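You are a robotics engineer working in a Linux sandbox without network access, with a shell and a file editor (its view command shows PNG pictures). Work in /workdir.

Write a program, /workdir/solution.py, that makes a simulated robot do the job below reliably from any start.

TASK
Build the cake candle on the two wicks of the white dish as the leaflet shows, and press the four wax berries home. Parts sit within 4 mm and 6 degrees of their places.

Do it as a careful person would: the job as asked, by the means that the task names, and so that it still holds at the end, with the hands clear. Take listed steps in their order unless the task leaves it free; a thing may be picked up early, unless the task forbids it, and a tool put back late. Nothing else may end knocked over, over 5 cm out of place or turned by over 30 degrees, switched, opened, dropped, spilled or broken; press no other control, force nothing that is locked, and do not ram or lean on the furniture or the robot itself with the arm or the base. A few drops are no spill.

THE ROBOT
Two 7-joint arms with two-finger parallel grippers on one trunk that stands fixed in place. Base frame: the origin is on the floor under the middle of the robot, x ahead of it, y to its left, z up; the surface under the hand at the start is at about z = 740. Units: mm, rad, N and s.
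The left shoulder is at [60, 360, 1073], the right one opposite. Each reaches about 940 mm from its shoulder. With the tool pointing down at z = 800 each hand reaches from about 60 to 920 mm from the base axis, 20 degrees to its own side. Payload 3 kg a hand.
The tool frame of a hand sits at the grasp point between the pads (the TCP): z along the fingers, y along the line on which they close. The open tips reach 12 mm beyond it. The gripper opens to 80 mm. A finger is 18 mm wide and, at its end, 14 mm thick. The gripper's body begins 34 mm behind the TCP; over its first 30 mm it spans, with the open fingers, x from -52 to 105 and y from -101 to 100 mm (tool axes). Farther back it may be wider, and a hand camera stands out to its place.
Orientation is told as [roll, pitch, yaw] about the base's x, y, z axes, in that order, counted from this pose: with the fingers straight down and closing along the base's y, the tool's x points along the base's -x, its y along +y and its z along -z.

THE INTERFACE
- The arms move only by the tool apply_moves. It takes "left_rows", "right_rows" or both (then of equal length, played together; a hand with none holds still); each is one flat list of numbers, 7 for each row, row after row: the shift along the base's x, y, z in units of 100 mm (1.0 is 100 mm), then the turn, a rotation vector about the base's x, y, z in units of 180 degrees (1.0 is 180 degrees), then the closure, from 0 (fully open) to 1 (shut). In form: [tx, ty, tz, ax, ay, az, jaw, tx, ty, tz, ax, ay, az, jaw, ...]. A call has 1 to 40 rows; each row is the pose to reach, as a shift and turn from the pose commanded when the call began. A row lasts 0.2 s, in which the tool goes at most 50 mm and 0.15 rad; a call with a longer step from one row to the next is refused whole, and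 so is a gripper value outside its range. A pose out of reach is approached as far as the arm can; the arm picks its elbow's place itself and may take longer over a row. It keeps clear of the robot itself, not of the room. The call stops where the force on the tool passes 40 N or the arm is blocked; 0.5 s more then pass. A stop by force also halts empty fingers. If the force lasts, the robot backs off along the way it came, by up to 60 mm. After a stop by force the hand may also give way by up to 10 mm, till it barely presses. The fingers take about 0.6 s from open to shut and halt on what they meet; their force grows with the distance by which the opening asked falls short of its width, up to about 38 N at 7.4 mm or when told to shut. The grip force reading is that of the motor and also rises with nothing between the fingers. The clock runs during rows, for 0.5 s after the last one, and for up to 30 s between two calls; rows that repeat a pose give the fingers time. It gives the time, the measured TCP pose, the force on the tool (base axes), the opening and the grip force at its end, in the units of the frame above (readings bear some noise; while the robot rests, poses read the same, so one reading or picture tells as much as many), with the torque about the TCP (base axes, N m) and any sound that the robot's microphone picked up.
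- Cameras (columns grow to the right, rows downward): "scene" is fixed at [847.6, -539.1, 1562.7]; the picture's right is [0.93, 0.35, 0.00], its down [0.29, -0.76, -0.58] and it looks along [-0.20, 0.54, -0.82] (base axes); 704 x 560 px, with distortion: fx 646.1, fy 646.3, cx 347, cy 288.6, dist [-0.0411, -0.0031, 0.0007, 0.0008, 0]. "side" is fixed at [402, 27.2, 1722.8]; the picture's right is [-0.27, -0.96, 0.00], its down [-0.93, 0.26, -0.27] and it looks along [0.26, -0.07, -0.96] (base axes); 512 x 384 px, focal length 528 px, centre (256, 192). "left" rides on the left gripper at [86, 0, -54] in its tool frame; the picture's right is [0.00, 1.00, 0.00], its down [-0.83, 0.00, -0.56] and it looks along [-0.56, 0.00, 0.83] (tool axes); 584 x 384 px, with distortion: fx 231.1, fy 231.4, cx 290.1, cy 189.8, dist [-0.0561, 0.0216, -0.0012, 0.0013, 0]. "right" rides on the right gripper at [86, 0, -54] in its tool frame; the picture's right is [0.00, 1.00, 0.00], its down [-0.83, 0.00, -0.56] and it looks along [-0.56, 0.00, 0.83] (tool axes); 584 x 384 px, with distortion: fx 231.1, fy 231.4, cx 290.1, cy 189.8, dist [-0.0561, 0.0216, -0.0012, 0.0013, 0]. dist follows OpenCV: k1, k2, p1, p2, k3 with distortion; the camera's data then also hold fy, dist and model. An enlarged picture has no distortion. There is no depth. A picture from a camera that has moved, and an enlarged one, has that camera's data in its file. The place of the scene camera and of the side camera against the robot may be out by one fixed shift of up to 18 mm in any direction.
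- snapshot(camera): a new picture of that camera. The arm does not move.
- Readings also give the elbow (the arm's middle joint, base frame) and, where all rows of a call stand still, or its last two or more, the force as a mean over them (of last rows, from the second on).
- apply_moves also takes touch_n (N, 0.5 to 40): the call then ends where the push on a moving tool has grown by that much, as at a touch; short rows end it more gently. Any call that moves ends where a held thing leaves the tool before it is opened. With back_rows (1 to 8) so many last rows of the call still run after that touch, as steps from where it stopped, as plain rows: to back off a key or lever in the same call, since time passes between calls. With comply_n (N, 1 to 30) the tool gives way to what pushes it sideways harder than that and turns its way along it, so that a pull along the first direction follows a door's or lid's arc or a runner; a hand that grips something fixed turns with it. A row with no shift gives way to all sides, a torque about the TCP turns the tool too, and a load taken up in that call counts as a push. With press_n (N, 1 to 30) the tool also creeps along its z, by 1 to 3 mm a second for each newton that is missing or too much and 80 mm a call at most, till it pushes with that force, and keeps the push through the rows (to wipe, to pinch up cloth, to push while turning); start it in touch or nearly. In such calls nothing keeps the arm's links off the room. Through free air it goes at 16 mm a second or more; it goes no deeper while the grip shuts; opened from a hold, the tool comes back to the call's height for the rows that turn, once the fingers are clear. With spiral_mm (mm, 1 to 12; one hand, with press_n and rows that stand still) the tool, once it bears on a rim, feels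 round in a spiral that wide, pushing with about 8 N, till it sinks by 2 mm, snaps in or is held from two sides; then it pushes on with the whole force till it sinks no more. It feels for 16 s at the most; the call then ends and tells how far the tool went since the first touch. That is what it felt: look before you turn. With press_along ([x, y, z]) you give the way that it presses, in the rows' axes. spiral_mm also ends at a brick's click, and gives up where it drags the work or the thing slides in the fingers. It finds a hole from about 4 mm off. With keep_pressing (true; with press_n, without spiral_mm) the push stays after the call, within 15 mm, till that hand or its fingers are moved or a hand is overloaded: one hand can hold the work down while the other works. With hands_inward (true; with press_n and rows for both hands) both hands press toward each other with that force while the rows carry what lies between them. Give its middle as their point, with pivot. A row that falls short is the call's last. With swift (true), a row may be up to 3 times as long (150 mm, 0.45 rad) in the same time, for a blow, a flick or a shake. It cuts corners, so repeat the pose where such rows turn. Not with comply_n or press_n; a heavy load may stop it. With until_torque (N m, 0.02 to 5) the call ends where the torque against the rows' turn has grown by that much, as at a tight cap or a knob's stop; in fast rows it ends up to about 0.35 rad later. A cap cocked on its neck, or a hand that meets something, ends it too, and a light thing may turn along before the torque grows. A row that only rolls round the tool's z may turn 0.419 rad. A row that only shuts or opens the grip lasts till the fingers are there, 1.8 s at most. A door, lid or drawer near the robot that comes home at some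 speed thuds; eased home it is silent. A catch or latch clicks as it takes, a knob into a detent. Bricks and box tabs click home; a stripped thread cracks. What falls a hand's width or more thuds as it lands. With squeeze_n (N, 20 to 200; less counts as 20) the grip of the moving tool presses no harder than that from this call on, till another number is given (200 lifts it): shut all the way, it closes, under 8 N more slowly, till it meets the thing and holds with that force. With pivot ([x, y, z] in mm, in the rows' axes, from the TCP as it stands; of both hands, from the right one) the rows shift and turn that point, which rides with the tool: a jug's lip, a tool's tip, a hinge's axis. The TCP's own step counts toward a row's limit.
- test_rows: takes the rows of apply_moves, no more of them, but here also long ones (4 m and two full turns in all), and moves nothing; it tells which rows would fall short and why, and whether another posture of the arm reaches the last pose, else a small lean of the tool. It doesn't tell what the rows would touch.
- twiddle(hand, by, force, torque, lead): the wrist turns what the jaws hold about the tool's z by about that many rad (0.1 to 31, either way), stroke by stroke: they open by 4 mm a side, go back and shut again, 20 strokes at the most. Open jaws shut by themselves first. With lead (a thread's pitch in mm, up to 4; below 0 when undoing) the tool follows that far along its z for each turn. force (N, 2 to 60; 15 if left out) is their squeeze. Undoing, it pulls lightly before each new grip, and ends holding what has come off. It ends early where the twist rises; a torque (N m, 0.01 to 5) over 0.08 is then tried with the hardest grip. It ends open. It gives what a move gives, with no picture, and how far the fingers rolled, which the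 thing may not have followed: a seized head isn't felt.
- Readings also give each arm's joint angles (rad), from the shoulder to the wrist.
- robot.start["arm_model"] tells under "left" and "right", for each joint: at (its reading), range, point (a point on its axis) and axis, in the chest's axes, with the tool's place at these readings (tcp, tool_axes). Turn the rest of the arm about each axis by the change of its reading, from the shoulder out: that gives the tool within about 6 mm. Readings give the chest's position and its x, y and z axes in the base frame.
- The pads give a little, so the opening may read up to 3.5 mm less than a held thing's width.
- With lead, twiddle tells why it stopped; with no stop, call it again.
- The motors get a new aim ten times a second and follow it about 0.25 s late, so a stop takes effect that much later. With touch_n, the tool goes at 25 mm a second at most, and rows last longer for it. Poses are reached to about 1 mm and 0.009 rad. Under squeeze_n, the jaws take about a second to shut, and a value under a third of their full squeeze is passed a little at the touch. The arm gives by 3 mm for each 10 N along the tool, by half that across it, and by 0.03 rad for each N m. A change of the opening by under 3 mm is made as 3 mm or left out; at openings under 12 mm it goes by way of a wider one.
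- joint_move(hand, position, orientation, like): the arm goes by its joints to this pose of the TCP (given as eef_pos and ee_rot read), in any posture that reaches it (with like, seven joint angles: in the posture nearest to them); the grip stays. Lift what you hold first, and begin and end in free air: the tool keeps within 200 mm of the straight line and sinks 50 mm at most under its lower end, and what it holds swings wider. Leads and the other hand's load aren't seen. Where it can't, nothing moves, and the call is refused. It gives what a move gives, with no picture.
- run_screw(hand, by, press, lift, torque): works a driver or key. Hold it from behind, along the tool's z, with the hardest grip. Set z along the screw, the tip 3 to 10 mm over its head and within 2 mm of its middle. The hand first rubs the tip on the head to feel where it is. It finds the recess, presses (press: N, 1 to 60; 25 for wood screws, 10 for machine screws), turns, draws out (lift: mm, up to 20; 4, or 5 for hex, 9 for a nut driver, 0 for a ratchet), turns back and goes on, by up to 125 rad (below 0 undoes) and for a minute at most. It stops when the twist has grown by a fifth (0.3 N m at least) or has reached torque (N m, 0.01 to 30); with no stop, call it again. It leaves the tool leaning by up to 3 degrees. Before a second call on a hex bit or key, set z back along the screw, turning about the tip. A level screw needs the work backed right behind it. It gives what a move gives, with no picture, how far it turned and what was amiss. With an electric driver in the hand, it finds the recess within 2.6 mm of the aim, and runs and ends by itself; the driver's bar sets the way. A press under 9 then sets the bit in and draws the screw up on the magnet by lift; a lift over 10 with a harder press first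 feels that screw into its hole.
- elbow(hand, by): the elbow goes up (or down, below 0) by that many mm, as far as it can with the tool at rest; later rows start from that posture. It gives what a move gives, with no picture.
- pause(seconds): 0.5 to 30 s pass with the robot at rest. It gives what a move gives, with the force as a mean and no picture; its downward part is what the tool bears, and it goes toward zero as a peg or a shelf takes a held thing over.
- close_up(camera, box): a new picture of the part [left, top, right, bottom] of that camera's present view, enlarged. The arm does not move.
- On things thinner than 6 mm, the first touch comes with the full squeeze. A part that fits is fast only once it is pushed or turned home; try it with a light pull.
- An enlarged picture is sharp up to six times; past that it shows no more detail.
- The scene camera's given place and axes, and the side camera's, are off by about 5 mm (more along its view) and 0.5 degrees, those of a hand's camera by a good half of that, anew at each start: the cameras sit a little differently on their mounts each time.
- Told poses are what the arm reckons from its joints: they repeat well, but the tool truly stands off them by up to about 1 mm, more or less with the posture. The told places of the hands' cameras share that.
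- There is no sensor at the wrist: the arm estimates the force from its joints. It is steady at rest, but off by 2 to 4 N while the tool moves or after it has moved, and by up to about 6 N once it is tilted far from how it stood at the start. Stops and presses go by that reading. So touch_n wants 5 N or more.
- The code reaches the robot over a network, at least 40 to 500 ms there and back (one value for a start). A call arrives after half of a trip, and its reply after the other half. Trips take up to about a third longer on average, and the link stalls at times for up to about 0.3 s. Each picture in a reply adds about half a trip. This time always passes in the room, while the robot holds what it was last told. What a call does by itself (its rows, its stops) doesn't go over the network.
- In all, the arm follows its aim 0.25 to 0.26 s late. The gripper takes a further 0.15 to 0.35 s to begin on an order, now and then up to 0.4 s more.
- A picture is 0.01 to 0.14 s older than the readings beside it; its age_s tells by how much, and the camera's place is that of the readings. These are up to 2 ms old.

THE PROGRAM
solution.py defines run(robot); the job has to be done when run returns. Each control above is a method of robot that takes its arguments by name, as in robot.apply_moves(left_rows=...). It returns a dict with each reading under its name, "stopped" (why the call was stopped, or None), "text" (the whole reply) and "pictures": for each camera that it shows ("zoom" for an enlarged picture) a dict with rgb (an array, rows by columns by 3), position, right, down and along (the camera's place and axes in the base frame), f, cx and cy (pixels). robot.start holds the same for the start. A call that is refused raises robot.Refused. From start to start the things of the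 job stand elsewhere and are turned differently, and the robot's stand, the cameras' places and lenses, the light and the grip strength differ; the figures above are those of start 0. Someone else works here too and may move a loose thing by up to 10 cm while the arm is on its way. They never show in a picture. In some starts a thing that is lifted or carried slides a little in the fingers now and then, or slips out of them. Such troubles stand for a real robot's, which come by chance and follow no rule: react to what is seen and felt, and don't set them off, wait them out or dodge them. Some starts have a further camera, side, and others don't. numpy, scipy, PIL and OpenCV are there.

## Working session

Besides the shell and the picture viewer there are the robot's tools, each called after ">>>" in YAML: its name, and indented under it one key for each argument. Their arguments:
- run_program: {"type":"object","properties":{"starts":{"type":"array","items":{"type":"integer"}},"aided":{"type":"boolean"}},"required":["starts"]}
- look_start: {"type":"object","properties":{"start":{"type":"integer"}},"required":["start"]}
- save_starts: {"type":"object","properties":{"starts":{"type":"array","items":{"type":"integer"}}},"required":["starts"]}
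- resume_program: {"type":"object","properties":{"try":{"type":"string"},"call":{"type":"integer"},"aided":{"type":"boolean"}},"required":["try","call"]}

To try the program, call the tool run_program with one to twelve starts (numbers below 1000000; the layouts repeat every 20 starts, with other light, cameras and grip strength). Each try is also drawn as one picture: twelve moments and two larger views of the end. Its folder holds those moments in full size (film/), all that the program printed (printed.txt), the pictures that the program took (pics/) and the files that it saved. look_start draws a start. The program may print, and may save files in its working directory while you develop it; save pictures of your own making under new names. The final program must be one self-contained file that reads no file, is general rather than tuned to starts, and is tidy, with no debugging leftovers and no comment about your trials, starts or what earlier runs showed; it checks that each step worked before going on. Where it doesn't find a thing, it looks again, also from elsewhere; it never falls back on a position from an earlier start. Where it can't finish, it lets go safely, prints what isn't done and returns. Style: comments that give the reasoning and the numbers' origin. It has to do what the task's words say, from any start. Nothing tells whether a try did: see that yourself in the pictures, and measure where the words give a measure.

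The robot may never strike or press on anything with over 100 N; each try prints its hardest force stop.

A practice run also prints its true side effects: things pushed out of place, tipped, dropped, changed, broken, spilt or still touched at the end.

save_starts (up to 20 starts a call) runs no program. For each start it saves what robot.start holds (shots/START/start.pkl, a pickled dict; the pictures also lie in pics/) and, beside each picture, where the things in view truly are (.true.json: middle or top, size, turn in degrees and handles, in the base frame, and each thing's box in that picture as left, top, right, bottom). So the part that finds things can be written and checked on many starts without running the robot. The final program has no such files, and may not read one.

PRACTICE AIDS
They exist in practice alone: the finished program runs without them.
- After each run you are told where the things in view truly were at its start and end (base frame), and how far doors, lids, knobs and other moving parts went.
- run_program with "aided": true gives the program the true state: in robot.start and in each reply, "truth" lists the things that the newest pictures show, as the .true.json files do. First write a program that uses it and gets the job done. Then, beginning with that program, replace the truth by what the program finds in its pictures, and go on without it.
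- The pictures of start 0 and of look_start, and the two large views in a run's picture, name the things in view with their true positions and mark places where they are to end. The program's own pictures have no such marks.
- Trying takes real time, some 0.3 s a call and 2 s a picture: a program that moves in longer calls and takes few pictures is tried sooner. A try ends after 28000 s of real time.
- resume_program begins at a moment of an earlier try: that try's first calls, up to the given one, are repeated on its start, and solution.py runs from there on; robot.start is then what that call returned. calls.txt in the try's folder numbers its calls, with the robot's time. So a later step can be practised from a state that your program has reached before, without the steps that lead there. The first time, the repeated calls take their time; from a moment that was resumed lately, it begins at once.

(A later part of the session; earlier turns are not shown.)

```bash
cd /workdir; ls; ls runs; cat runs/013_start4/notes.txt | tail -60; cat runs/013_start4/calls.txt | tail -70
```

```text
__pycache__
build.sh
dbg.py
geo.py
lib.py
pics
plib.py
runs
shots
solution.py
src
start0
tmp
002_start1
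003_start0
004_start0
005_start0
006_start0
008_start0
009_start0
010_start0
011_start0
011_start16
011_start18
011_start5
012_start4
013_start4
18 c79 shut 49.7 27.7
19 c84 held [-0.22 -0.06 -0.02] [0.03 0.14 0.11] 0.96
19 c84 dish [647.3 -21.9 739.8] [0.42 0.00] 1.00
19 c86 thread 6 0.42 [-1.00 1.00 0.90]
20 c89 face 0.96
21 c94 measure cream [546.4 173.0 740.0] [0.46 0.00] 0.00 0.82
21 c95 grasp right 0.15 False [546.4 173.0 754.5] [0.00 0.00 0.00] [30.0 2.54]
21 c99 shut 49.3 26.1
22 c104 held [-2.27 -0.18 1.65] [0.03 1.11 0.48] 0.72
22 c104 dish [647.1 -22.2 739.8] [0.34 0.00] 0.98
22 c108 thread 0 1.98 [-0.50 -1.30 3.70]
23 c111 face 0.96
24 c116 measure yellow [464.8 -7.28 739.7] [0.54 0.00] 0.00 1.00
24 c117 grasp right 0.27 False [464.8 -7.28 754.2] [0.00 0.00 0.00] [29.8 2.23]
24 c120 shut 49.7 27.4
25 c125 held [-0.56 0.50 0.31] [0.02 -0.26 0.06] 0.98
25 c125 dish [646.9 -21.6 739.8] [0.60 0.00] 1.00
25 c127 thread 0 0.47 [-0.80 -1.00 4.10]
26 c130 face 0.95
27 c135 measure green [707.7 -201.0 740.1] [0.41 0.00] 0.00 0.82
27 c136 grasp right 0.05 False [707.7 -201.0 754.6] [0.00 0.00 0.00] [5.99 2.55]
27 c142 shut 49.7 27.7
28 c147 held [1.25 0.17 0.40] [0.00 -0.05 0.16] 1.00
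28 c147 dish [646.6 -21.6 739.7] [0.27 0.00] 1.00
28 c149 thread 0 0.80 [-1.50 0.90 3.00]
29 c152 face 0.96
31 c164 measure blackberry [635.3 101.1 749.7] [1.21 0.08] 88.7 0.82
31 c165 grasp left 0.19 True [626.2 118.3 754.2] [-0.00 -1.30 0.00] [26.8 2.02]
31 c170 shut 4.30 19.5
33 c182 offer [480.0 0.00 815.0] [0.38 -0.76 -0.25] 3.52 0.78
33 c185 taken 15.8 16.9
36 c199 inspect [0.38 0.52 6.38] [0.48 0.10 6.21] [-0.09 0.00 -1.00] [2.07 0.09 22.9] 0.82
37 c206 icing [646.3 -20.7 810.8] [0.89 0.00] 1.00
38 c207 still [-0.12 -0.02 0.06] 0.49
38 c209 insert 2.21 [0.30 -0.40 5.30] 15.5 ow: [273.0, -211.1, 1270.9]
right joints allow a turn about the tool's z of: [3.665, -2.967]
chest position: [-0.2, -0.0, 1072.9]
chest axes: [[1.0, 0.0, 0.0001], [0.0, 1.0, 0.0], [-0.0001, 0.0, 1.0]]
38 c210 press 8 [646.5 -33.8 837.1] [0.70 -0.20 8.80] 15.5 .667, -0.194, 1.758, 0.323, 0.7, -1.283]
right_elbow: [273.0, -211.1, 1270.9]
right joints allow a turn about the tool's z of: [3.665, -2.967]
chest position: [-0.2, -0.0, 1072.9]
chest axes: [[1.0, 0.0, 0.0001], [0.0, 1.0, 0.0], [-0.0001, 0.0, 1.0]]
38 c211 press 12 [646.9 -33.7 836.9] [-0.80 -1.10 12.5] 15.5 .668, -0.194, 1.756, 0.321, 0.7, -1.283]
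right_elbow: [273.0, -211.1, 1270.9]
right joints allow a turn about the tool's z of: [3.665, -2.967]
chest position: [-0.4, -0.0, 1072.9]
chest axes: [[1.0, 0.0, 0.0003], [0.0, 1.0, 0.0], [-0.0003, 0.0, 1.0]]
38 c212 press 16 [647.1 -33.5 836.8] [-2.70 -2.10 16.2] 15.5 68, -0.192, 1.756, 0.323, 0.698, -1.283]
right_elbow: [273.0, -211.1, 1270.9]
right joints allow a turn about the tool's z of: [3.665, -2.967]
chest position: [-0.5, -0.0, 1072.9]
chest axes: [[1.0, 0.0, 0.0004], [0.0, 1.0, 0.0], [-0.0004, 0.0, 1.0]]
38 c213 SOUND [heard: snap]
38 c213 press 20 [647.0 -33.3 835.8] [-3.40 -4.30 19.4] 15.5 0.323, 0.693, -1.283]
right_elbow: [274.0, -211.0, 1270.1]
right joints allow a turn about the tool's z of: [3.665, -2.967]
chest position: [-0.6, -0.1, 1072.9]
chest axes: [[1.0, 0.0, 0.0005], [0.0, 1.0, 0.0001], [-0.0005, -0.0001, 1.0]]
heard: snap
146 184.8 s apply_moves
147 184.9 s snapshot
148 186.1 s apply_moves
149 188.3 s apply_moves
150 189.6 s apply_moves
151 190.8 s apply_moves
152 190.8 s snapshot
153 191.8 s test_rows
154 191.8 s test_rows
155 192.6 s apply_moves
156 195.9 s apply_moves
157 195.9 s test_rows
158 196.7 s apply_moves
159 199.8 s apply_moves
160 200.7 s apply_moves
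161 200.8 s close_up
162 201.8 s apply_moves
163 201.8 s close_up
164 202.8 s apply_moves
165 203.9 s test_rows
166 204.6 s apply_moves
167 207.0 s apply_moves
168 207.7 s apply_moves
169 208.4 s apply_moves
170 210.6 s apply_moves
171 211.8 s apply_moves
172 211.9 s test_rows
173 213.0 s apply_moves
174 216.2 s apply_moves
175 216.2 s test_rows
176 217.0 s apply_moves
177 221.3 s apply_moves
178 222.1 s apply_moves
179 222.1 s close_up
180 223.1 s apply_moves
181 223.1 s close_up
182 223.9 s apply_moves
183 224.8 s apply_moves
184 226.4 s apply_moves
185 228.1 s apply_moves
186 229.3 s apply_moves
187 230.4 s apply_moves
188 230.5 s test_rows
189 231.2 s apply_moves
190 232.4 s apply_moves
191 232.4 s test_rows
192 233.4 s apply_moves
193 236.7 s apply_moves
194 236.8 s close_up
195 236.9 s test_rows
196 237.6 s apply_moves
197 241.2 s apply_moves
198 241.2 s close_up
199 241.3 s close_up
200 241.5 s test_rows
201 242.2 s apply_moves
202 247.0 s apply_moves
203 247.0 s test_rows
204 247.8 s apply_moves
205 250.3 s apply_moves
206 250.3 s snapshot
207 250.4 s close_up
208 251.4 s apply_moves
209 253.4 s apply_moves
210 255.1 s apply_moves
211 256.9 s apply_moves
212 258.6 s apply_moves
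213 260.4 s apply_moves
214 262.1 s apply_moves
215 263.8 s apply_moves
```

```bash
cd /workdir; wc -l src/*.py; cat src/a_base.py src/b_view.py src/c_hand.py
```

```text
  149 src/a_base.py
  115 src/b_view.py
  199 src/c_hand.py
  191 src/d_fit.py
  158 src/e_find.py
  101 src/f_scene.py
  437 src/g_job.py
 1350 total
"""Builds the cake candle: six wax layers on the dish's two wicks, then four berries.

Plan
  1. Both hand cameras survey the table; the same pictures calibrate their mounts.
  2. Each layer is taken across its width, measured in the hand and lowered over the wicks.
  3. The berries lie on their sides. One hand takes a berry by its peg and offers it to the
     other, which takes the body from the tip, sets the peg in its socket and presses it home.
Every step is checked by sight or feel and is tried again when it did not work.

Units are mm, N and rad (degrees where a name or comment says so). A pose is a 4 x 4 matrix.
"""
from dataclasses import dataclass
from functools import cache, cached_property
from itertools import combinations, product

import cv2
import numpy as np
from scipy import ndimage
from scipy.optimize import least_squares
from scipy.spatial import KDTree
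from scipy.spatial.transform import Rotation

# ---------------------------------------------------------------------------------------------
# The parts. Sizes were measured in enlarged pictures from several sides.
# ---------------------------------------------------------------------------------------------
TABLE = 740.0
ORDER = ("brown", "cream", "pink", "cream", "yellow", "green")    # the leaflet's steps 2 to 7
THICKNESS = {"brown": 14.0, "cream": 10.0, "pink": 14.0, "yellow": 14.0, "green": 11.0}
LAYER = (120.0, 50.0)
DISH = (162.0, 88.0)
DISH_TOP = 9.0
WICKS = (-30.0, 30.0)                  # along the dish; the layers' holes lie alike
WICK_TOP = 95.0
BLOCK = (172.0, 34.0, 16.0)            # the wooden berry block, only ever an obstacle here
BLOCK_PITCH = 44.0                     # from one of its four holes to the next
# The leaflet's step 8, with each socket's place along the icing.
SOCKETS = ((-13.0, "blackberry"), (13.0, "blackberry"), (-48.0, "strawberry"), (48.0, "strawberry"))
# A berry's radius along its axis, from the middle of its thick part (0) toward the tip.
BASE = -8.0                            # its flat base, from which the peg sticks out
PEG_END = BASE - 8.8
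PEG = [(PEG_END, 1.8), (PEG_END + 1, 2.7), (BASE + 1, 2.7)]
PROFILE = {
    "blackberry": [(BASE, 7.2), (-5.5, 8.6), (-0.7, 9.2), (4, 8.6), (8.5, 6.4), (11.7, 2.0)],
    "strawberry": [(BASE, 7.3), (-4.7, 10.1), (-1, 10.25), (3, 9.8), (7, 7.9), (12.5, 4.9), (14.3, 3.2), (15, 1.0)],
}

# Colours as (log R/G, log B/G, log G), less those of the table's wood in the same picture:
# that takes out the colour cast and the exposure. Each is a middle and a half range.
COLOUR = {
    "brown": ((0.19, 0.29, -0.80), (0.14, 0.21, 0.60)),
    "pink": ((0.27, 0.60, -0.15), (0.14, 0.16, 0.60)),
    "yellow": ((-0.02, -0.36, 0.10), (0.12, 0.21, 0.55)),
    "green": ((-0.43, 0.20, 0.15), (0.12, 0.11, 0.60)),
    "white": ((-0.18, 0.45, 0.35), (0.10, 0.15, 0.50)),
    "wood": ((0.01, 0.05, -0.20), (0.10, 0.24, 0.75)),
    "pad": ((-0.18, 0.40, -1.55), (0.22, 0.30, 0.85)),       # the black finger pads
    "mat": ((-0.35, 0.38, -0.15), (0.09, 0.11, 0.50)),     # the green table next to the wooden one
}
WOOD_HUE = np.array([0.17, -0.51])     # the wood's own log R/G and log B/G in white light

HANDS = ("left", "right")
UP = np.array([0.0, 0.0, 1.0])
inv = np.linalg.inv
norm = np.linalg.norm


class Trouble(Exception):
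    """A step did not work out; it may be tried again."""


# ---------------------------------------------------------------------------------------------
# Geometry
# ---------------------------------------------------------------------------------------------
def unit(v):
    v = np.asarray(v, float)
    return v / np.maximum(norm(v, axis=-1, keepdims=True), 1e-9)


def across(v, axis):
    """The direction of v's part at right angles to the unit vector axis."""
    return unit(v - axis * np.dot(v, axis))


def wrap(angle, period=2 * np.pi):
    return (angle + period / 2) % period - period / 2


def frame(position=(0, 0, 0), turn=(0, 0, 0)):
    pose = np.eye(4)
    pose[:3, :3] = cv2.Rodrigues(np.array(turn, float))[0]
    pose[:3, 3] = position
    return pose


def flat(x, y, z, yaw):
    return frame((x, y, z), (0, 0, yaw))


def axes(position, x, z):
    """The pose with this z axis whose x axis comes closest to x."""
    z = unit(z)
    x = across(np.asarray(x, float), z)
    pose = frame(position)
    pose[:3, :3] = np.c_[x, np.cross(z, x), z]
    return pose


def put(pose, points):
    return np.asarray(points, float) @ pose[:3, :3].T + pose[:3, 3]


def raised(pose, by):
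    return frame((0, 0, by)) @ pose


def at_least(pose, z):
    return raised(pose, max(0.0, z - pose[2, 3]))


def yaw_of(pose):
    return np.arctan2(pose[1, 0], pose[0, 0])


def turn_of(pose):
    return Rotation.from_matrix(pose[:3, :3]).as_rotvec()


def gap(a, b):
    """Distance and angle between two poses."""
    return norm(a[:3, 3] - b[:3, 3]), norm(turn_of(inv(a) @ b))


DOWN = np.diag([-1.0, 1.0, -1.0, 1.0])


def aim(position, yaw=0.0, pitch=0.0, roll=0.0):
    """A tool pose, in degrees from straight down. A positive pitch raises the camera's side."""
    yaw, pitch, roll = np.radians([yaw, pitch, roll])
    return flat(*position, yaw) @ frame(turn=(0, pitch, 0)) @ frame(turn=(roll, 0, 0)) @ DOWN


def yaw_and_lean(pose):
    """Splits a tool's orientation into a yaw and a lean (a rotation vector) that turns with it."""
    axis = np.cross(-UP, pose[:3, 2])
    lean = unit(axis) * np.arctan2(norm(axis), -pose[2, 2])
    yaw = yaw_of(frame(turn=-lean) @ pose @ DOWN)
    return yaw, put(flat(0, 0, 0, -yaw), lean)


# ---------------------------------------------------------------------------------------------
# Pictures
# ---------------------------------------------------------------------------------------------
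def camera_pose(picture):
    return axes(picture["position"], picture["right"], picture["along"])


class View:
    """One picture of a hand's camera, with the pose and the opening that the hand had."""

    def __init__(self, hand, picture, before=()):
        self.hand, self.before = hand, list(before)
        self.opening = hand.opening
        self.tool = camera_pose(picture) @ inv(hand.told_mount)
        self.tools = {other: self.tool if other is hand else other.pose for other in hand.body.hands}
        self.focal = np.array([picture["f"], picture.get("fy", picture["f"])])
        self.centre = np.array([picture["cx"], picture["cy"]])
        self.dist = np.array(picture.get("dist", np.zeros(5)), float)
        self.rgb = picture["rgb"]
        self.image = cv2.GaussianBlur(self.rgb.astype(np.float32), (0, 0), 0.8)
        self.size = np.array(self.rgb.shape[1::-1])

    @property
    def pose(self):
        return self.tool @ self.hand.mount

    @property
    def eye(self):
        return self.pose[:3, 3]

    def pixels(self, points, pose=None):
        """Where points of the base frame show; those behind the camera land far outside."""
        local = put(inv(self.pose if pose is None else pose), points)
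        xy = np.clip(local[..., :2] / np.maximum(local[..., 2:], 1e-3), -3, 3)
        if self.dist.any():
            k1, k2, p1, p2, _ = self.dist
            x, y = xy[..., 0], xy[..., 1]
            r2 = np.minimum(x * x + y * y, 3.0)      # the polynomial only holds within the picture
            gain = 1 + k1 * r2 + k2 * r2 * r2
            xy = np.stack([x * gain + 2 * p1 * x * y + p2 * (r2 + 2 * x * x),
                           y * gain + p1 * (r2 + 2 * y * y) + 2 * p2 * x * y], -1)
        return xy * self.focal + self.centre

    def shows(self, points):
        pixels = self.pixels(points)
        return np.all((pixels > 0) & (pixels < self.size), -1)

    def rays(self, pixels):
        xy = (np.asarray(pixels, float).reshape(-1, 1, 2) - self.centre) / self.focal
        xy = cv2.undistortPoints(xy, np.eye(3), self.dist)[:, 0]
        return unit(np.c_[xy, np.ones(len(xy))]) @ self.pose[:3, :3].T

    def on_plane(self, pixels, z):
        rays = self.rays(pixels)
        return self.eye + rays * (z - self.eye[2]) / np.minimum(rays[:, 2:], -1e-3)

    def scale(self, points):
        """Pixels per mm at these points."""
        return self.focal[0] / np.maximum(put(inv(self.pose), points)[..., 2], 1.0)

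    def sample(self, pixels, image=None):
        image = self.image if image is None else image
        grid = np.asarray(pixels, np.float32).reshape(len(pixels), -1, 2)
        values = cv2.remap(image, grid, None, cv2.INTER_LINEAR)
        return values.reshape(np.shape(pixels)[:-1] + image.shape[2:])

    def covered(self, solids):
        """The mask of the picture that these convex solids (each a set of points) hide."""
        mask = np.zeros(self.size[::-1], np.uint8)
        for points in solids:
            hull = cv2.convexHull(np.round(self.pixels(points)).astype(np.int32))
            cv2.fillConvexPoly(mask, hull, 1)
        return mask

    def clear(self, solids=(), margin=1.0):
        """The mask of what is hidden neither by the hand itself nor by these solids."""
        own = [put(self.tool, corners(box, margin)) for box in hand_boxes(self.opening)[:SEEN_BOXES]]
        mask = 1 - self.covered(own + self.before + list(solids))
        mask[[0, 1, -2, -1]] = mask[:, [0, 1, -2, -1]] = 0
        return mask

    def logs(self):
        """Log R/G, log B/G and log G of each pixel. The 3 calms the grain in the dark."""
        red, green, blue = np.moveaxis(np.log(self.image + 3), 2, 0)
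        return np.dstack([red - green, blue - green, green])

    def wood(self):
        """The wood's colour: the median of the yellow-brown pixels, far the most of the table."""
        logs = self.logs()[::3, ::3].reshape(-1, 3)
        hue = WOOD_HUE if self.hand.wood is None else self.hand.wood[:2]
        woody = np.all(np.abs(logs[:, :2] - hue) < (0.12, 0.22), 1)
        if woody.mean() < 0.05 and self.hand.wood is not None:
            return self.hand.wood
        return np.median(logs[woody] if woody.any() else logs, 0)

    @cached_property
    def colours(self):
        """Each pixel's colour in the terms of COLOUR."""
        return self.logs() - np.r_[self.hand.wood[:2], self.wood()[2]].astype(np.float32)

    def mask(self, kind):
        """The pixels that have the colour of this kind of thing."""
        if kind in PROFILE:            # berries are dark in green and lean to magenta, like nothing near them
            red, blue = self.colours[..., 0] + WOOD_HUE[0], self.colours[..., 1] + WOOD_HUE[1]
            if kind == "strawberry":
                sure, maybe = (red > 0.65) & (blue > -0.35), (red > 0.5) & (blue > -0.45) & (blue < red - 0.55)
            else:
                sure = (red + blue > 0.33) & (blue > 0.08) & (red < 0.65) & (blue > red - 0.25)
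                maybe = (red + blue > 0.03) & (blue > red - 0.38) & (red > 0.1) & (self.colours[..., 2] < -0.3)
            # Blur mixes a thin peg with what lies behind it, so near sure pixels the test is milder.
            return sure | (maybe & (cv2.dilate(sure.astype(np.uint8), np.ones((17, 17))) > 0))
        middle, spread = COLOUR["white" if kind in ("cream", "dish") else kind]
        return np.all(np.abs(self.colours - middle) < spread, -1)


# ---------------------------------------------------------------------------------------------
# The hands
# ---------------------------------------------------------------------------------------------
FINGER_TIP = 12.0                      # beyond the TCP
FINGER_HALF = 9.0                      # half a finger's width
SEEN_BOXES = 7                         # the first of hand_boxes, which its own camera sees


def hand_boxes(opening):
    """The hand as boxes (x, y and z ranges) in the tool frame, as the other hand's camera measured it."""
    finger = [((-9, 9), (0, 14.5), (-6, FINGER_TIP)), ((-10, 10), (6, 20), (-15, -6)), ((-11, 11), (8, 26), (-34, -15))]
    boxes = [(x, sorted(side * (opening / 2 + np.array(y))), z) for side in (1, -1) for x, y, z in finger]
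    return np.array(boxes + [
        ((-19, 19), (-101, 101), (-100, -34)), ((-32, 32), (-45, 45), (-106, -60)),        # palm
        ((-52, -29), (-17, 17), (-81, -44)),                                               # box on its back
        ((72, 105), (-14, 14), (-81, -47)), ((25, 90), (-14, 14), (-100, -72)),            # camera, stalk
        ((-45, 45), (-45, 45), (-240, -106)), ((-80, -40), (40, 80), (-140, -106))], float)    # wrist, knob


def corners(box, margin=0.0):
    return np.array(list(product(*(np.asarray(box) + (-margin, margin)))))


class Hand:
    """One arm with its gripper and camera."""

    SHOULDER = np.array([60.0, 360.0, 1073.0])
    WRIST_RANGE = (-3.648, 2.077)      # of the last joint

    def __init__(self, body, name):
        self.body, self.name = body, name
        self.side = 1 if name == "left" else -1
        self.shoulder = self.SHOULDER * (1, self.side, 1)
        self.closure = 0.0
        self.load = None               # the Part that it holds, with its pose in the tool frame
        picture = body.robot.start["pictures"][name]
        self.told_mount = inv(self.pose) @ camera_pose(picture)
        self.mount = self.told_mount
        self.wood = None
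        self.first_view = View(self, picture)

    def reading(self, key):
        return np.array(self.body.state[f"{self.name}_{key}"], float)

    @property
    def pose(self):
        roll, pitch, yaw = np.degrees(self.reading("ee_rot"))
        return aim(self.reading("eef_pos"), yaw, pitch, roll)

    @property
    def opening(self):
        return float(self.reading("gripper_width"))

    def posture(self, pose):
        """Spare reach, wrist bend and last joint angle at a pose, with the elbow up.

        From the arm's model: the wrist lies 207 behind the TCP and 88 aside; shoulder to elbow
        is 327 and elbow to wrist 393, and the forearm's axis is 0.21 rad steeper than that line.
        """
        z = pose[:3, 2]
        behind = pose[:3, 3] - 207 * z
        aside = across((self.shoulder - behind) * (1, 1, 0), z)
        for _ in range(4):
            line = behind + 88 * aside - self.shoulder
            length = norm(line)
            slope = np.arccos(np.clip((393 ** 2 + length ** 2 - 327 ** 2) / (2 * 393 * length), -1, 1)) + 0.21
            forearm = unit(line) * np.cos(slope) - across(UP, unit(line)) * np.sin(slope)
            aside = unit(aside - 2 * across(forearm, z))
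        middle = np.mean(self.WRIST_RANGE)
        last = self.side * np.arctan2(aside @ pose[:3, 1], aside @ pose[:3, 0])
        return 719 - length, np.arccos(forearm @ z), middle + wrap(last - middle)

    def strain(self, pose):
        """0 for an easy pose, about 1 at the arm's limits, infinite beyond them."""
        spare, bend, last = self.posture(pose)
        room = min(last - self.WRIST_RANGE[0], self.WRIST_RANGE[1] - last)
        if spare < 4 or room < 0.06 or bend < 0.1:
            return np.inf
        return max(0, 1 - spare / 40) + max(0, 1 - room / 0.5) + max(0, 1 - bend / 0.45)

    def full_yaw(self, pose, last):
        """The tool's yaw, counted on through full turns as the last joint's angle has it."""
        outward = pose[:2, 3] - self.shoulder[:2]
        expected = np.arctan2(outward[1], outward[0]) + self.side * last
        return expected + wrap(yaw_and_lean(pose)[0] - expected)

    def path(self, targets, step=40.0, turn=0.13):
        """Poses along straight lines through the targets, turning the way the wrist can."""
        poses, start = [], self.pose
        yaw, lean = self.full_yaw(start, self.reading("joint angles")[6]), yaw_and_lean(start)[1]
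        for end in targets:
            distance, angle = gap(start, end)
            new_yaw, new_lean = yaw_and_lean(end)
            new_yaw = yaw + wrap(new_yaw - yaw) if angle < 0.3 else self.full_yaw(end, self.posture(end)[2])
            count = int(max(distance / step, (abs(new_yaw - yaw) + norm(new_lean - lean)) / turn)) + 1
            for part in np.arange(1, count + 1) / count:
                position = start[:3, 3] + part * (end[:3, 3] - start[:3, 3])
                poses.append(flat(*position, yaw + part * (new_yaw - yaw)) @ frame(turn=lean + part * (new_lean - lean)) @ DOWN)
            start, yaw, lean = end, new_yaw, new_lean
        return poses

    def rows(self, poses):
        here = self.pose
        rows = [[*(pose[:3, 3] - here[:3, 3]) / 100, *turn_of(pose @ inv(here)) / np.pi, self.closure] for pose in poses]
        return {f"{self.name}_rows": [float(value) for row in rows for value in row]}

    def play(self, poses, **options):
        """Runs through the poses, 40 to a call; returns why it stopped, or None."""
        for first in range(0, len(poses), 40):
            stopped = self.body.call("apply_moves", **self.rows(poses[first:first + 40]), **options)
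            if stopped:
                return stopped
        return None

    def can(self, *targets):
        """Whether the robot itself expects to get through these poses from where the hand is."""
        try:
            return "in reach" in self.body.robot.test_rows(**self.rows(self.path(targets, 150, 0.7)))["text"]
        except self.body.robot.Refused:
            return False

    def move(self, *targets, step=40.0, opening=None):
        """A move through free air, which has to arrive."""
        if opening is not None:
            self.closure = 1 - opening / 80
        stopped = self.play(self.path(targets, step))
        distance, angle = gap(self.pose, targets[-1])
        if stopped or distance > 4 or angle > 0.04:
            raise Trouble(f"the {self.name} hand fell short by {distance:.0f} mm and {angle:.2f} rad ({stopped})")

    @property
    def holding(self):
        """Jaws that were told to shut read under 1 mm when empty; the thinnest thing, a peg, reads 4."""
        return self.closure == 1 and self.opening > 2

    def settle(self, target, within=0.5):
        """Takes out what the joints' friction leaves of a move, up to about 1 mm."""
        for _ in range(3):
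            distance, angle = gap(self.pose, target)
            if distance < within and angle < 0.01:
                return
            self.move(target, step=15)

    def feel(self, target, force=7.0, step=5.0):
        """Goes toward the target until it touches something; returns how far it stayed short."""
        direction = unit(target[:3, 3] - self.pose[:3, 3])
        self.play(self.path([target], step), touch_n=force)
        return float((target[:3, 3] - self.pose[:3, 3]) @ direction)

    def open(self, opening):
        self.closure, self.load = 1 - opening / 80, None
        self.play([self.pose])

    def shut(self, force):
        self.closure = 1.0
        self.play([self.pose], squeeze_n=force)
        return self.opening

    def fingers(self):
        return [put(self.pose, corners(box, 1)) for box in hand_boxes(self.opening)[:SEEN_BOXES]]

    def snapshot(self):
        return View(self, self.body.robot.snapshot(camera=self.name)["pictures"][self.name])

    def close_up(self, points, before=()):
        """An enlarged picture of the part of the view that holds these points, with solids before them."""
        whole = self.first_view
        pixels = whole.pixels(points, self.pose @ self.mount)
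        middle, half = (pixels.max(0) + pixels.min(0)) / 2, np.maximum(np.ptp(pixels, axis=0) / 2 + 4, 32)
        low, high = np.maximum(middle - half, 0), np.minimum(middle + half, whole.size)
        if np.any(high - low < 16):
            raise Trouble(f"the {self.name} camera does not face what it should look at")
        reply = self.body.robot.close_up(camera=self.name, box=[int(v) for v in (*low, *high)])
        return View(self, reply["pictures"]["zoom"], before)

    def facing(self, point, distance, yaw, pitch):
        """The tool pose whose camera has the point in the middle of its picture."""
        pose = aim((0, 0, 0), yaw, pitch)
        return frame(point - put(pose @ self.mount, (0, 0, distance))) @ pose


class Body:
    """The robot with its latest readings."""

    def __init__(self, robot):
        self.robot, self.state, self.hands = robot, robot.start, []
        self.hands = [Hand(self, name) for name in HANDS]

    def call(self, control, **arguments):
        try:
            self.state = getattr(self.robot, control)(**arguments)
        except self.robot.Refused as refusal:
            raise Trouble(f"{control} was refused: {refusal}") from refusal
        return self.state["stopped"]

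    def other(self, hand):
        return self.hands[1 - self.hands.index(hand)]
```

```bash
cd /workdir; cat src/d_fit.py src/e_find.py
```

```text
# ---------------------------------------------------------------------------------------------
# Measuring: a part's outline is laid over the pictures and moved till it fits
# ---------------------------------------------------------------------------------------------
def slab(size, rings, corner=4.5):
    """A block with rounded corners, from rings of (inset, height) over its underside's middle."""
    points = []
    for (inset, z), quarter, step in product(rings, range(4), range(4)):
        angle = (quarter + step / 3) * np.pi / 2
        sign = np.sign([np.cos((quarter + 0.5) * np.pi / 2), np.sin((quarter + 0.5) * np.pi / 2)])
        centre = sign * (np.array(size) / 2 - corner - inset)
        points.append([*(centre + corner * np.array([np.cos(angle), np.sin(angle)])), z])
    return np.array(points)


def lathe(profile):
    """A round solid about the z axis, from (z, radius) pairs."""
    angles = np.arange(24) * np.pi / 12
    return np.array([[r * np.cos(a), r * np.sin(a), z] for z, r in profile for a in angles])


# Each shape is a list of convex pieces. The cream's beaded rim is taken at its mean size.
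SHAPES = {kind: [slab(LAYER, [(0, 0), (0, thickness)])] for kind, thickness in THICKNESS.items()}
SHAPES["cream"] = [slab(LAYER, [(4, 0), (2.2, 1.8), (0.9, 5), (2.2, 8.2), (4, 10)])]
SHAPES["dish"] = [slab(DISH, [(0.5, 2), (0, 4), (0, 7), (1.5, DISH_TOP)], 5)]
SHAPES["block"] = [slab(BLOCK[:2], [(0, 0), (0, BLOCK[2])])]
TOP_FACES = {kind: [slab(LAYER, [(0, THICKNESS[kind])])] for kind in THICKNESS if kind != "cream"}
SHAPES.update({kind: [lathe(profile), lathe(PEG)] for kind, profile in PROFILE.items()})
# A finger pad's outline as its own camera sees it, from the middle of its gripping face.
SHAPES["pad"] = [np.array([[side * x, y, z] for side in (1, -1) for y in (0.6, 9.4)
                           for x, z in ((9.45, -5.3), (9.45, 6.2), (8.7, 9.1), (6.55, 11.25), (3.65, 12))])]


@cache
def surface_points(kind):
    points = np.vstack(SHAPES[kind])
    if kind in PROFILE:
        return points
    (x, y, top) = points.max(0)
    return np.array(list(product(np.linspace(-x, x, int(x / 2.5)), np.linspace(-y, y, int(y / 2.5)), (top / 3, top))))


@dataclass(eq=False)
class Part:
    kind: str
    pose: np.ndarray       # of a slab: its underside's middle, x along it; of a berry: z to the tip

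    @property
    def place(self):
        return self.pose[:3, 3]

    @property
    def is_berry(self):
        return self.kind in PROFILE

    def surface(self):
        """Points on it, close enough together that no finger passes between them."""
        return put(self.pose, surface_points(self.kind))

    def solids(self, margin=0.0):
        """The convex pieces in the base frame, each blown up by the margin."""
        return [put(self.pose, piece + margin * np.sign(piece - piece.mean(0))) for piece in SHAPES[self.kind]]


def outline(view, pieces, pose):
    """Points of convex pieces on their common outline in a view, with pixels and outward normals."""
    found, hulls = [], []
    for piece in pieces:
        pixels = view.pixels(put(pose, piece)).astype(np.float32)
        order = cv2.convexHull(pixels, returnPoints=False)[:, 0]
        order = np.r_[order, order[0]]
        run = np.r_[0, np.cumsum(norm(np.diff(pixels[order], axis=0), axis=1))]
        stops = np.linspace(0, run[-1], int(np.clip(run[-1] / 4, 24, 140)), endpoint=False)
        points, ahead = [np.stack([np.interp(stops + lead, run, piece[order, k]) for k in range(3)], 1) for lead in (0, 0.5)]
        here = view.pixels(put(pose, points))
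        tangents = unit(view.pixels(put(pose, ahead)) - here)
        found.append((points, here, tangents[:, ::-1] * (1, -1)))
        hulls.append(pixels[order])
    bare = [[all(cv2.pointPolygonTest(hull, tuple(pixel), True) < -2 for k, hull in enumerate(hulls) if k != own)
             for pixel in found[own][1]] for own in range(len(found))]
    return [np.vstack([piece[column][keep] for piece, keep in zip(found, bare)]) for column in range(3)]


def likeness(view, kind, solids=()):
    """1 where a view has the part's colour, -1 where not, 0 where the hand or a solid is before it."""
    return (2 * view.mask(kind).astype(np.float32) - 1) * view.clear(solids)


class Trace:
    """Where a part's outline truly runs in a view, within a reach (mm) of where it is expected."""

    def __init__(self, view, like, kind, pose, reach):
        points, pixels, normals = outline(view, TOP_FACES.get(kind, SHAPES[kind]), pose)
        scale = view.scale(put(pose, points))
        span = int(np.clip(reach * np.median(scale), 3, 90)) + 4
        steps = np.arange(-span, span + 1.0)
        lines = view.sample(pixels[:, None] + steps[:, None] * normals[:, None], like)
        seen = np.all(lines[:, span - 4:span + 5] != 0, 1)
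        # Going outward, the part ends where the longest run of its colour ends.
        total = np.cumsum(lines - 1e-3, axis=1)
        end = np.argmax(total - np.minimum.accumulate(total, axis=1), axis=1)
        near = np.take_along_axis(lines, np.clip(end[:, None] + np.arange(-3, 5), 0, 2 * span), 1)
        good = (near[:, :3].mean(1) > 0.3) & (near[:, -3:].mean(1) < -0.3) & (end >= 3) & (end < 2 * span - 3)
        shift = steps[end] + 0.5
        if kind in TOP_FACES:
            # Where a side shows beyond the top's edge, only its shade marks that edge. It is
            # taken once the other edges have brought the outline close.
            side = np.sum((view.pixels(put(pose, points * (1, 1, 0))) - pixels) * normals, 1)
            shift[side > 1] = 0
            good = np.where(side > 1, (side > 4) & (reach < 2.5) & seen & (lines[:, span - 3] > 0), good)
            seen &= (side <= 1) | (side > 4)
        # The colour test shifts a blurred edge a little; the steepest change of colour does not.
        fine = shift[:, None] + np.arange(-3.5, 4, 0.5)
        colours = view.sample(pixels[:, None] + fine[..., None] * normals[:, None])
        weight = np.sum((colours[:, 2:] - colours[:, :-2]) ** 2, axis=2) ** 2 + 1e-6
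        shift = np.sum(weight * fine[:, 1:-1], 1) / weight.sum(1)
        self.view, self.points, self.normals, self.scale = view, points[good], normals[good], scale[good]
        self.pixels = (pixels + shift[:, None] * normals)[good]
        self.visible = np.count_nonzero(seen | good)

    def misfit(self, pose, camera=None):
        """By how many mm the outline at this pose passes each traced point."""
        return np.sum((self.view.pixels(put(pose, self.points), camera) - self.pixels) * self.normals, 1) / self.scale


def fit(kind, guess, views, slack, reach=8.0, solids=(), holder=None):
    """The pose that fits these views best, and the share of the visible outline that agrees with it.

    slack tells how far the pose may be from the guess, along and about its own axes (mm, rad).
    The pose of a part that a hand holds is given and returned in that hand's frame.
    """
    likes = [likeness(view, kind, solids) for view in views]
    slack = np.array(slack, float)
    # Knobbly outlines may run a little inside or outside the shape, which is no sign of distance.
    swell = 0.0 if kind in TOP_FACES else 0.1 if kind == "dish" else 0.5
    state = np.zeros(10)

    def pose_of(state):
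        return guess @ frame(state[:3] * slack[:3], state[3:6] * slack[3:])

    def shown(state):
        """The part's pose for each view. The two arms' told poses disagree by up to 2 mm."""
        if holder is None:
            return [pose_of(state)] * len(views)
        return [frame(2 * state[7:] * (view.hand is not holder)) @ view.tools[holder] @ pose_of(state) for view in views]

    def errors(state):
        return [trace.misfit(pose) + swell * state[6] for trace, pose in zip(traces, shown(state))]

    for width in np.maximum([reach, reach * 0.6, reach * 0.3, 1.5, 1.0], 1.0):
        traces = [Trace(view, like, kind, pose, width) for view, like, pose in zip(views, likes, shown(state))]
        state = least_squares(lambda s: np.r_[tamed(np.concatenate(errors(s)), width / 2), s], state, max_nfev=8).x
    agreeing = sum(np.count_nonzero(np.abs(error) < 1 + 1 / trace.scale) for trace, error in zip(traces, errors(state)))
    return pose_of(state), agreeing / max(sum(trace.visible for trace in traces), 24)


def tamed(errors, width):
    """Errors whose squares grow only slowly beyond the width, so that stray ones count for little."""
    return np.sign(errors) * width * np.sqrt(np.log1p((errors / width) ** 2))


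def calibrate(hand, views, parts):
    """Finds how the camera truly sits on the hand, and with that where these flat parts lie.

    It is the one mount with which all views agree on the parts and show the pads in their places.
    """
    sightings = [(view, likeness(view, part.kind), k) for view in views for k, part in enumerate(parts) if view.shows(part.place)]
    pads = [(view, 2 * view.mask("pad").astype(np.float32) - 1, view.tool @ flat(0, 0, 0, turn) @ frame((0, view.opening / 2, 0)))
            for view in views for turn in (0, np.pi)]
    state = np.zeros(6 + 3 * len(parts))

    def unpack(state):
        mount = hand.told_mount @ frame(state[:3], state[3:6] / 200)
        return mount, [part.pose @ flat(x, y, 0, turn / 50) for part, (x, y, turn) in zip(parts, state[6:].reshape(-1, 3))]

    for reach in (12, 8, 4, 2, 1.5):
        hand.mount, poses = unpack(state)
        traces = [(Trace(view, like, parts[k].kind, poses[k], reach), k) for view, like, k in sightings]
        pad_traces = [(Trace(view, like, "pad", pose, reach * 0.7), pose) for view, like, pose in pads]

        def misfit(state):
            mount, poses = unpack(state)
            errors = [trace.misfit(poses[k], trace.view.tool @ mount) for trace, k in traces]
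            errors += [2 * trace.misfit(pose, trace.view.tool @ mount) for trace, pose in pad_traces]
            return np.r_[tamed(np.concatenate(errors), reach / 4), state / 10]

        state = least_squares(misfit, state, max_nfev=6).x
    hand.mount, poses = unpack(state)
    for part, pose in zip(parts, poses):
        part.pose = pose


# ---------------------------------------------------------------------------------------------
# Finding: the views vote on a map of the table
# ---------------------------------------------------------------------------------------------
CELL = 3.0
MAP_CORNER = np.array([270.0, -510.0])      # the map covers what the hands can reach
GRID = np.stack(np.meshgrid(np.arange(260), np.arange(340), indexing="ij"), -1) * CELL + MAP_CORNER


def votes(views, images, z):
    """For each cell of the map at this height, the mean of what the images (1, -1, 0) say."""
    points = np.dstack([GRID, np.full(GRID.shape[:2], z)])
    said = np.array([view.sample(view.pixels(points), image) for view, image in zip(views, images)])
    return said.sum(0) / np.maximum(np.abs(said).sum(0), 1)


def footprint(part, margin=0.0):
    """The map's cells under a part."""
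    mask = np.zeros(GRID.shape[:2], np.uint8)
    cells = np.round((np.vstack(part.solids(margin))[:, :2] - MAP_CORNER) / CELL).astype(np.int32)
    return cv2.fillConvexPoly(mask, cv2.convexHull(cells[:, ::-1].copy()), 1) > 0


def best_rectangle(said, size):
    """The pose of the rectangle that is fullest and has least round it, and a score up to 1.5."""
    offsets = np.stack(np.meshgrid(*[np.arange(-36, 37) * CELL] * 2, indexing="ij"), -1)
    best = (-np.inf, None)
    for yaw in np.radians(np.arange(0, 180, 4)):
        outside = np.max(np.abs(offsets @ flat(0, 0, 0, yaw)[:2, :2]) - np.array(size) / 2, -1)
        inner, ring = outside < -1, (outside > 2) & (outside < 12)
        scores = cv2.filter2D(said, -1, inner / inner.sum() - 0.5 * ring / ring.sum(), borderType=cv2.BORDER_CONSTANT)
        cell = np.unravel_index(np.argmax(scores), scores.shape)
        if scores[cell] > best[0]:
            best = (scores[cell], flat(*GRID[cell], TABLE, yaw))
    return best


def find_slab(views, kind, barred, neutral=()):
    """A layer or the dish outside the barred cells, or None. Neutral colours count neither way."""
    images = [likeness(view, kind) for view in views]
    for (view, image), colour in product(zip(views, images), neutral):
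        image[view.mask(colour)] = 0
    size, top = (DISH, DISH_TOP) if kind == "dish" else (LAYER, THICKNESS[kind])
    score, pose = best_rectangle(np.where(barred, -0.3, votes(views, images, TABLE + top)), size)
    return Part(kind, pose) if score > (0.45 if neutral else 0.8) else None


def berry_spots(view, kind):
    """The pixels in the middle of the blobs that have a berry's colour and about its size."""
    mask = cv2.morphologyEx(view.mask(kind).astype(np.uint8), cv2.MORPH_CLOSE, np.ones((3, 3)))
    count, _, stats, middles = cv2.connectedComponentsWithStats(mask)
    if count < 2:
        return np.zeros((0, 2))
    # A berry shows about 300 square mm; the margins allow for slant and for a berry on the cake.
    area = stats[1:, cv2.CC_STAT_AREA] / view.scale(view.on_plane(middles[1:], TABLE + 10)) ** 2
    return middles[1:][(area > 70) & (area < 1100)]


def find_berries(views, kind):
    """Where the rays to blobs of this colour cross, as points in the order of their support."""
    rays = [(view, view.rays(spots)) for view in views if len(spots := berry_spots(view, kind))]
    clear = {view: view.clear() for view in views}
    found = []
    for (one, these), (two, those) in combinations(rays, 2):
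        for this, that in product(these, those):
            lengths = np.linalg.lstsq(np.c_[this, -that], two.eye - one.eye, rcond=None)[0]
            ends = one.eye + lengths[0] * this, two.eye + lengths[1] * that
            point = np.mean(ends, 0)
            if this @ that > 0.98 or norm(ends[0] - ends[1]) > 6 or not TABLE + 2 < point[2] < TABLE + WICK_TOP + 10:
                continue
            misses = np.array([norm(np.cross(point - view.eye, directions), axis=1).min() for view, directions in rays])
            seeing = sum(view.sample(view.pixels(point[None]), clear[view])[0] for view in views)
            if np.count_nonzero(misses < 7) > 0.55 * seeing:
                found.append((np.sum(np.maximum(7 - misses, 0)), point))
    points = []
    for _, point in sorted(found, key=lambda entry: -entry[0]):
        if all(norm(point - other) > 15 for other in points):
            points.append(point)
    return points


def berry_near(views, kind, point):
    """The middle of the berry that these close views show within 25 mm of the point."""
    rows, sums = [np.eye(3) * 0.02], [point * 0.02]        # with one view, the distance stays as it was
    for view in views:
        scale = view.scale(point)
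        # Wearing 3.5 mm off the blob takes away the peg and parts berries that touch.
        body = cv2.distanceTransform(ndimage.binary_fill_holes(view.mask(kind)).astype(np.uint8), cv2.DIST_L2, 3) > 3.5 * scale
        middles = cv2.connectedComponentsWithStats(body.astype(np.uint8))[3][1:]
        misses = norm(middles - view.pixels(point), axis=1) / scale
        if misses.min(initial=99) > 25:
            raise Trouble(f"the {kind} is not where it was")
        ray = view.rays(middles[np.argmin(misses)])[0]
        rows.append(np.eye(3) - np.outer(ray, ray))
        sums.append(rows[-1] @ view.eye)
    return np.linalg.lstsq(np.vstack(rows), np.concatenate(sums), rcond=None)[0]


def lying_berry(views, kind, point):
    """The pose of the berry at this point, and how well it agrees: it is tried in all directions."""
    likes = [np.maximum(likeness(view, kind), -0.4) for view in views]     # masks err on the small side

    def cover(pose):
        return sum(like[view.covered(Part(kind, pose).solids()) > 0].sum() / view.scale(point) ** 2 for view, like in zip(views, likes))

    # From upright: a blackberry rests at 87 degrees and a strawberry at 114; either may lean or stand.
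    guesses = [flat(*point, heading) @ frame(turn=(0, tilt, 0))
               for heading in np.radians(np.arange(0, 360, 20)) for tilt in np.radians([20, 55, 87, 114, 160])]
    fits = [fit(kind, guess, views, (4, 4, 4, 0.4, 0.4, 0), 5) for guess in sorted(guesses, key=cover)[-3:]]
    return max(fits, key=lambda found: cover(found[0]))


def table_images(views, parts):
    """1 where a view shows bare table or one of the parts, -1 where it shows something else."""
    solids = [solid for part in parts for solid in part.solids(5)]
    return [(2 * (view.mask("wood") | view.mask("mat") | view.covered(solids)).astype(np.float32) - 1) * view.clear() for view in views]


def table_ends(views):
    """The x of the table's near edge, and the frame of the leaflet's foot (x from the robot away)."""
    middle = np.abs(GRID[0, :, 1]) < 300
    bare, xs, ys = votes(views, table_images(views, []), TABLE)[:, middle], GRID[:, 0, 0], GRID[0, middle, 1]
    near = xs[np.argmin(np.cumsum(bare[:100] + 0.3, axis=0), 0)]
    far = xs[150 + np.argmax(np.cumsum(bare[150:], axis=0), 0)]
    # The leaflet hides the table over more than half of this width, from one straight line on.
    slope, x = max(product(np.arange(-0.2, 0.2, 0.01), xs[150:230]), key=lambda line: np.sum(np.maximum(5 - np.abs(far - line[0] * ys - line[1]), 0)))
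    return np.median(near), flat(x, 0, TABLE, -np.arctan(slope))


def find_blocks(views):
    """The berry block has the table's colour, so it is known by its row of four dark holes."""
    images = []
    for view in views:
        green = view.colours[..., 2]
        dark = cv2.morphologyEx(green, cv2.MORPH_BLACKHAT, np.ones((9, 9))) > 0.3
        images.append((2 * cv2.dilate(dark.astype(np.float32), np.ones((3, 3))) - 1) * view.clear())
    labels, _ = ndimage.label(votes(views, images, TABLE + BLOCK[2]) > 0.2)
    holes = np.array([GRID[patch].mean((0, 1)) for patch in ndimage.find_objects(labels) if max(labels[patch].shape) < 7])
    blocks = []
    for a, b in combinations(holes, 2):
        if abs(norm(b - a) - 3 * BLOCK_PITCH) < 4 and all(norm(holes - a - (b - a) * k / 3, axis=1).min() < 3.5 for k in (1, 2)):
            blocks.append(Part("block", flat(*(a + b) / 2, TABLE, np.arctan2(*(b - a)[::-1]))))
    return blocks


def find_clutter(views, parts, near, foot):
    """Points that fill the other things: the room through which nearly no view sees the table."""
    images = table_images(views, parts)
    for view, image in zip(views, images):
        rows, columns = np.nonzero(image < 0)
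        spots = view.on_plane(np.c_[columns, rows], TABLE)
        image[rows, columns] *= (spots[:, 0] > near + 6) & (put(inv(foot), spots)[:, 0] < -8)    # not floor or leaflet
    points = []
    for z in TABLE + np.arange(6, 64, 8):                                     # the tape gun is 58 high
        cells = GRID[ndimage.binary_opening(votes(views, images, z) < -0.6, np.ones((3, 3)))]
        points.append(np.c_[cells, np.full(len(cells), z + 3)])
    return np.vstack(points)
```

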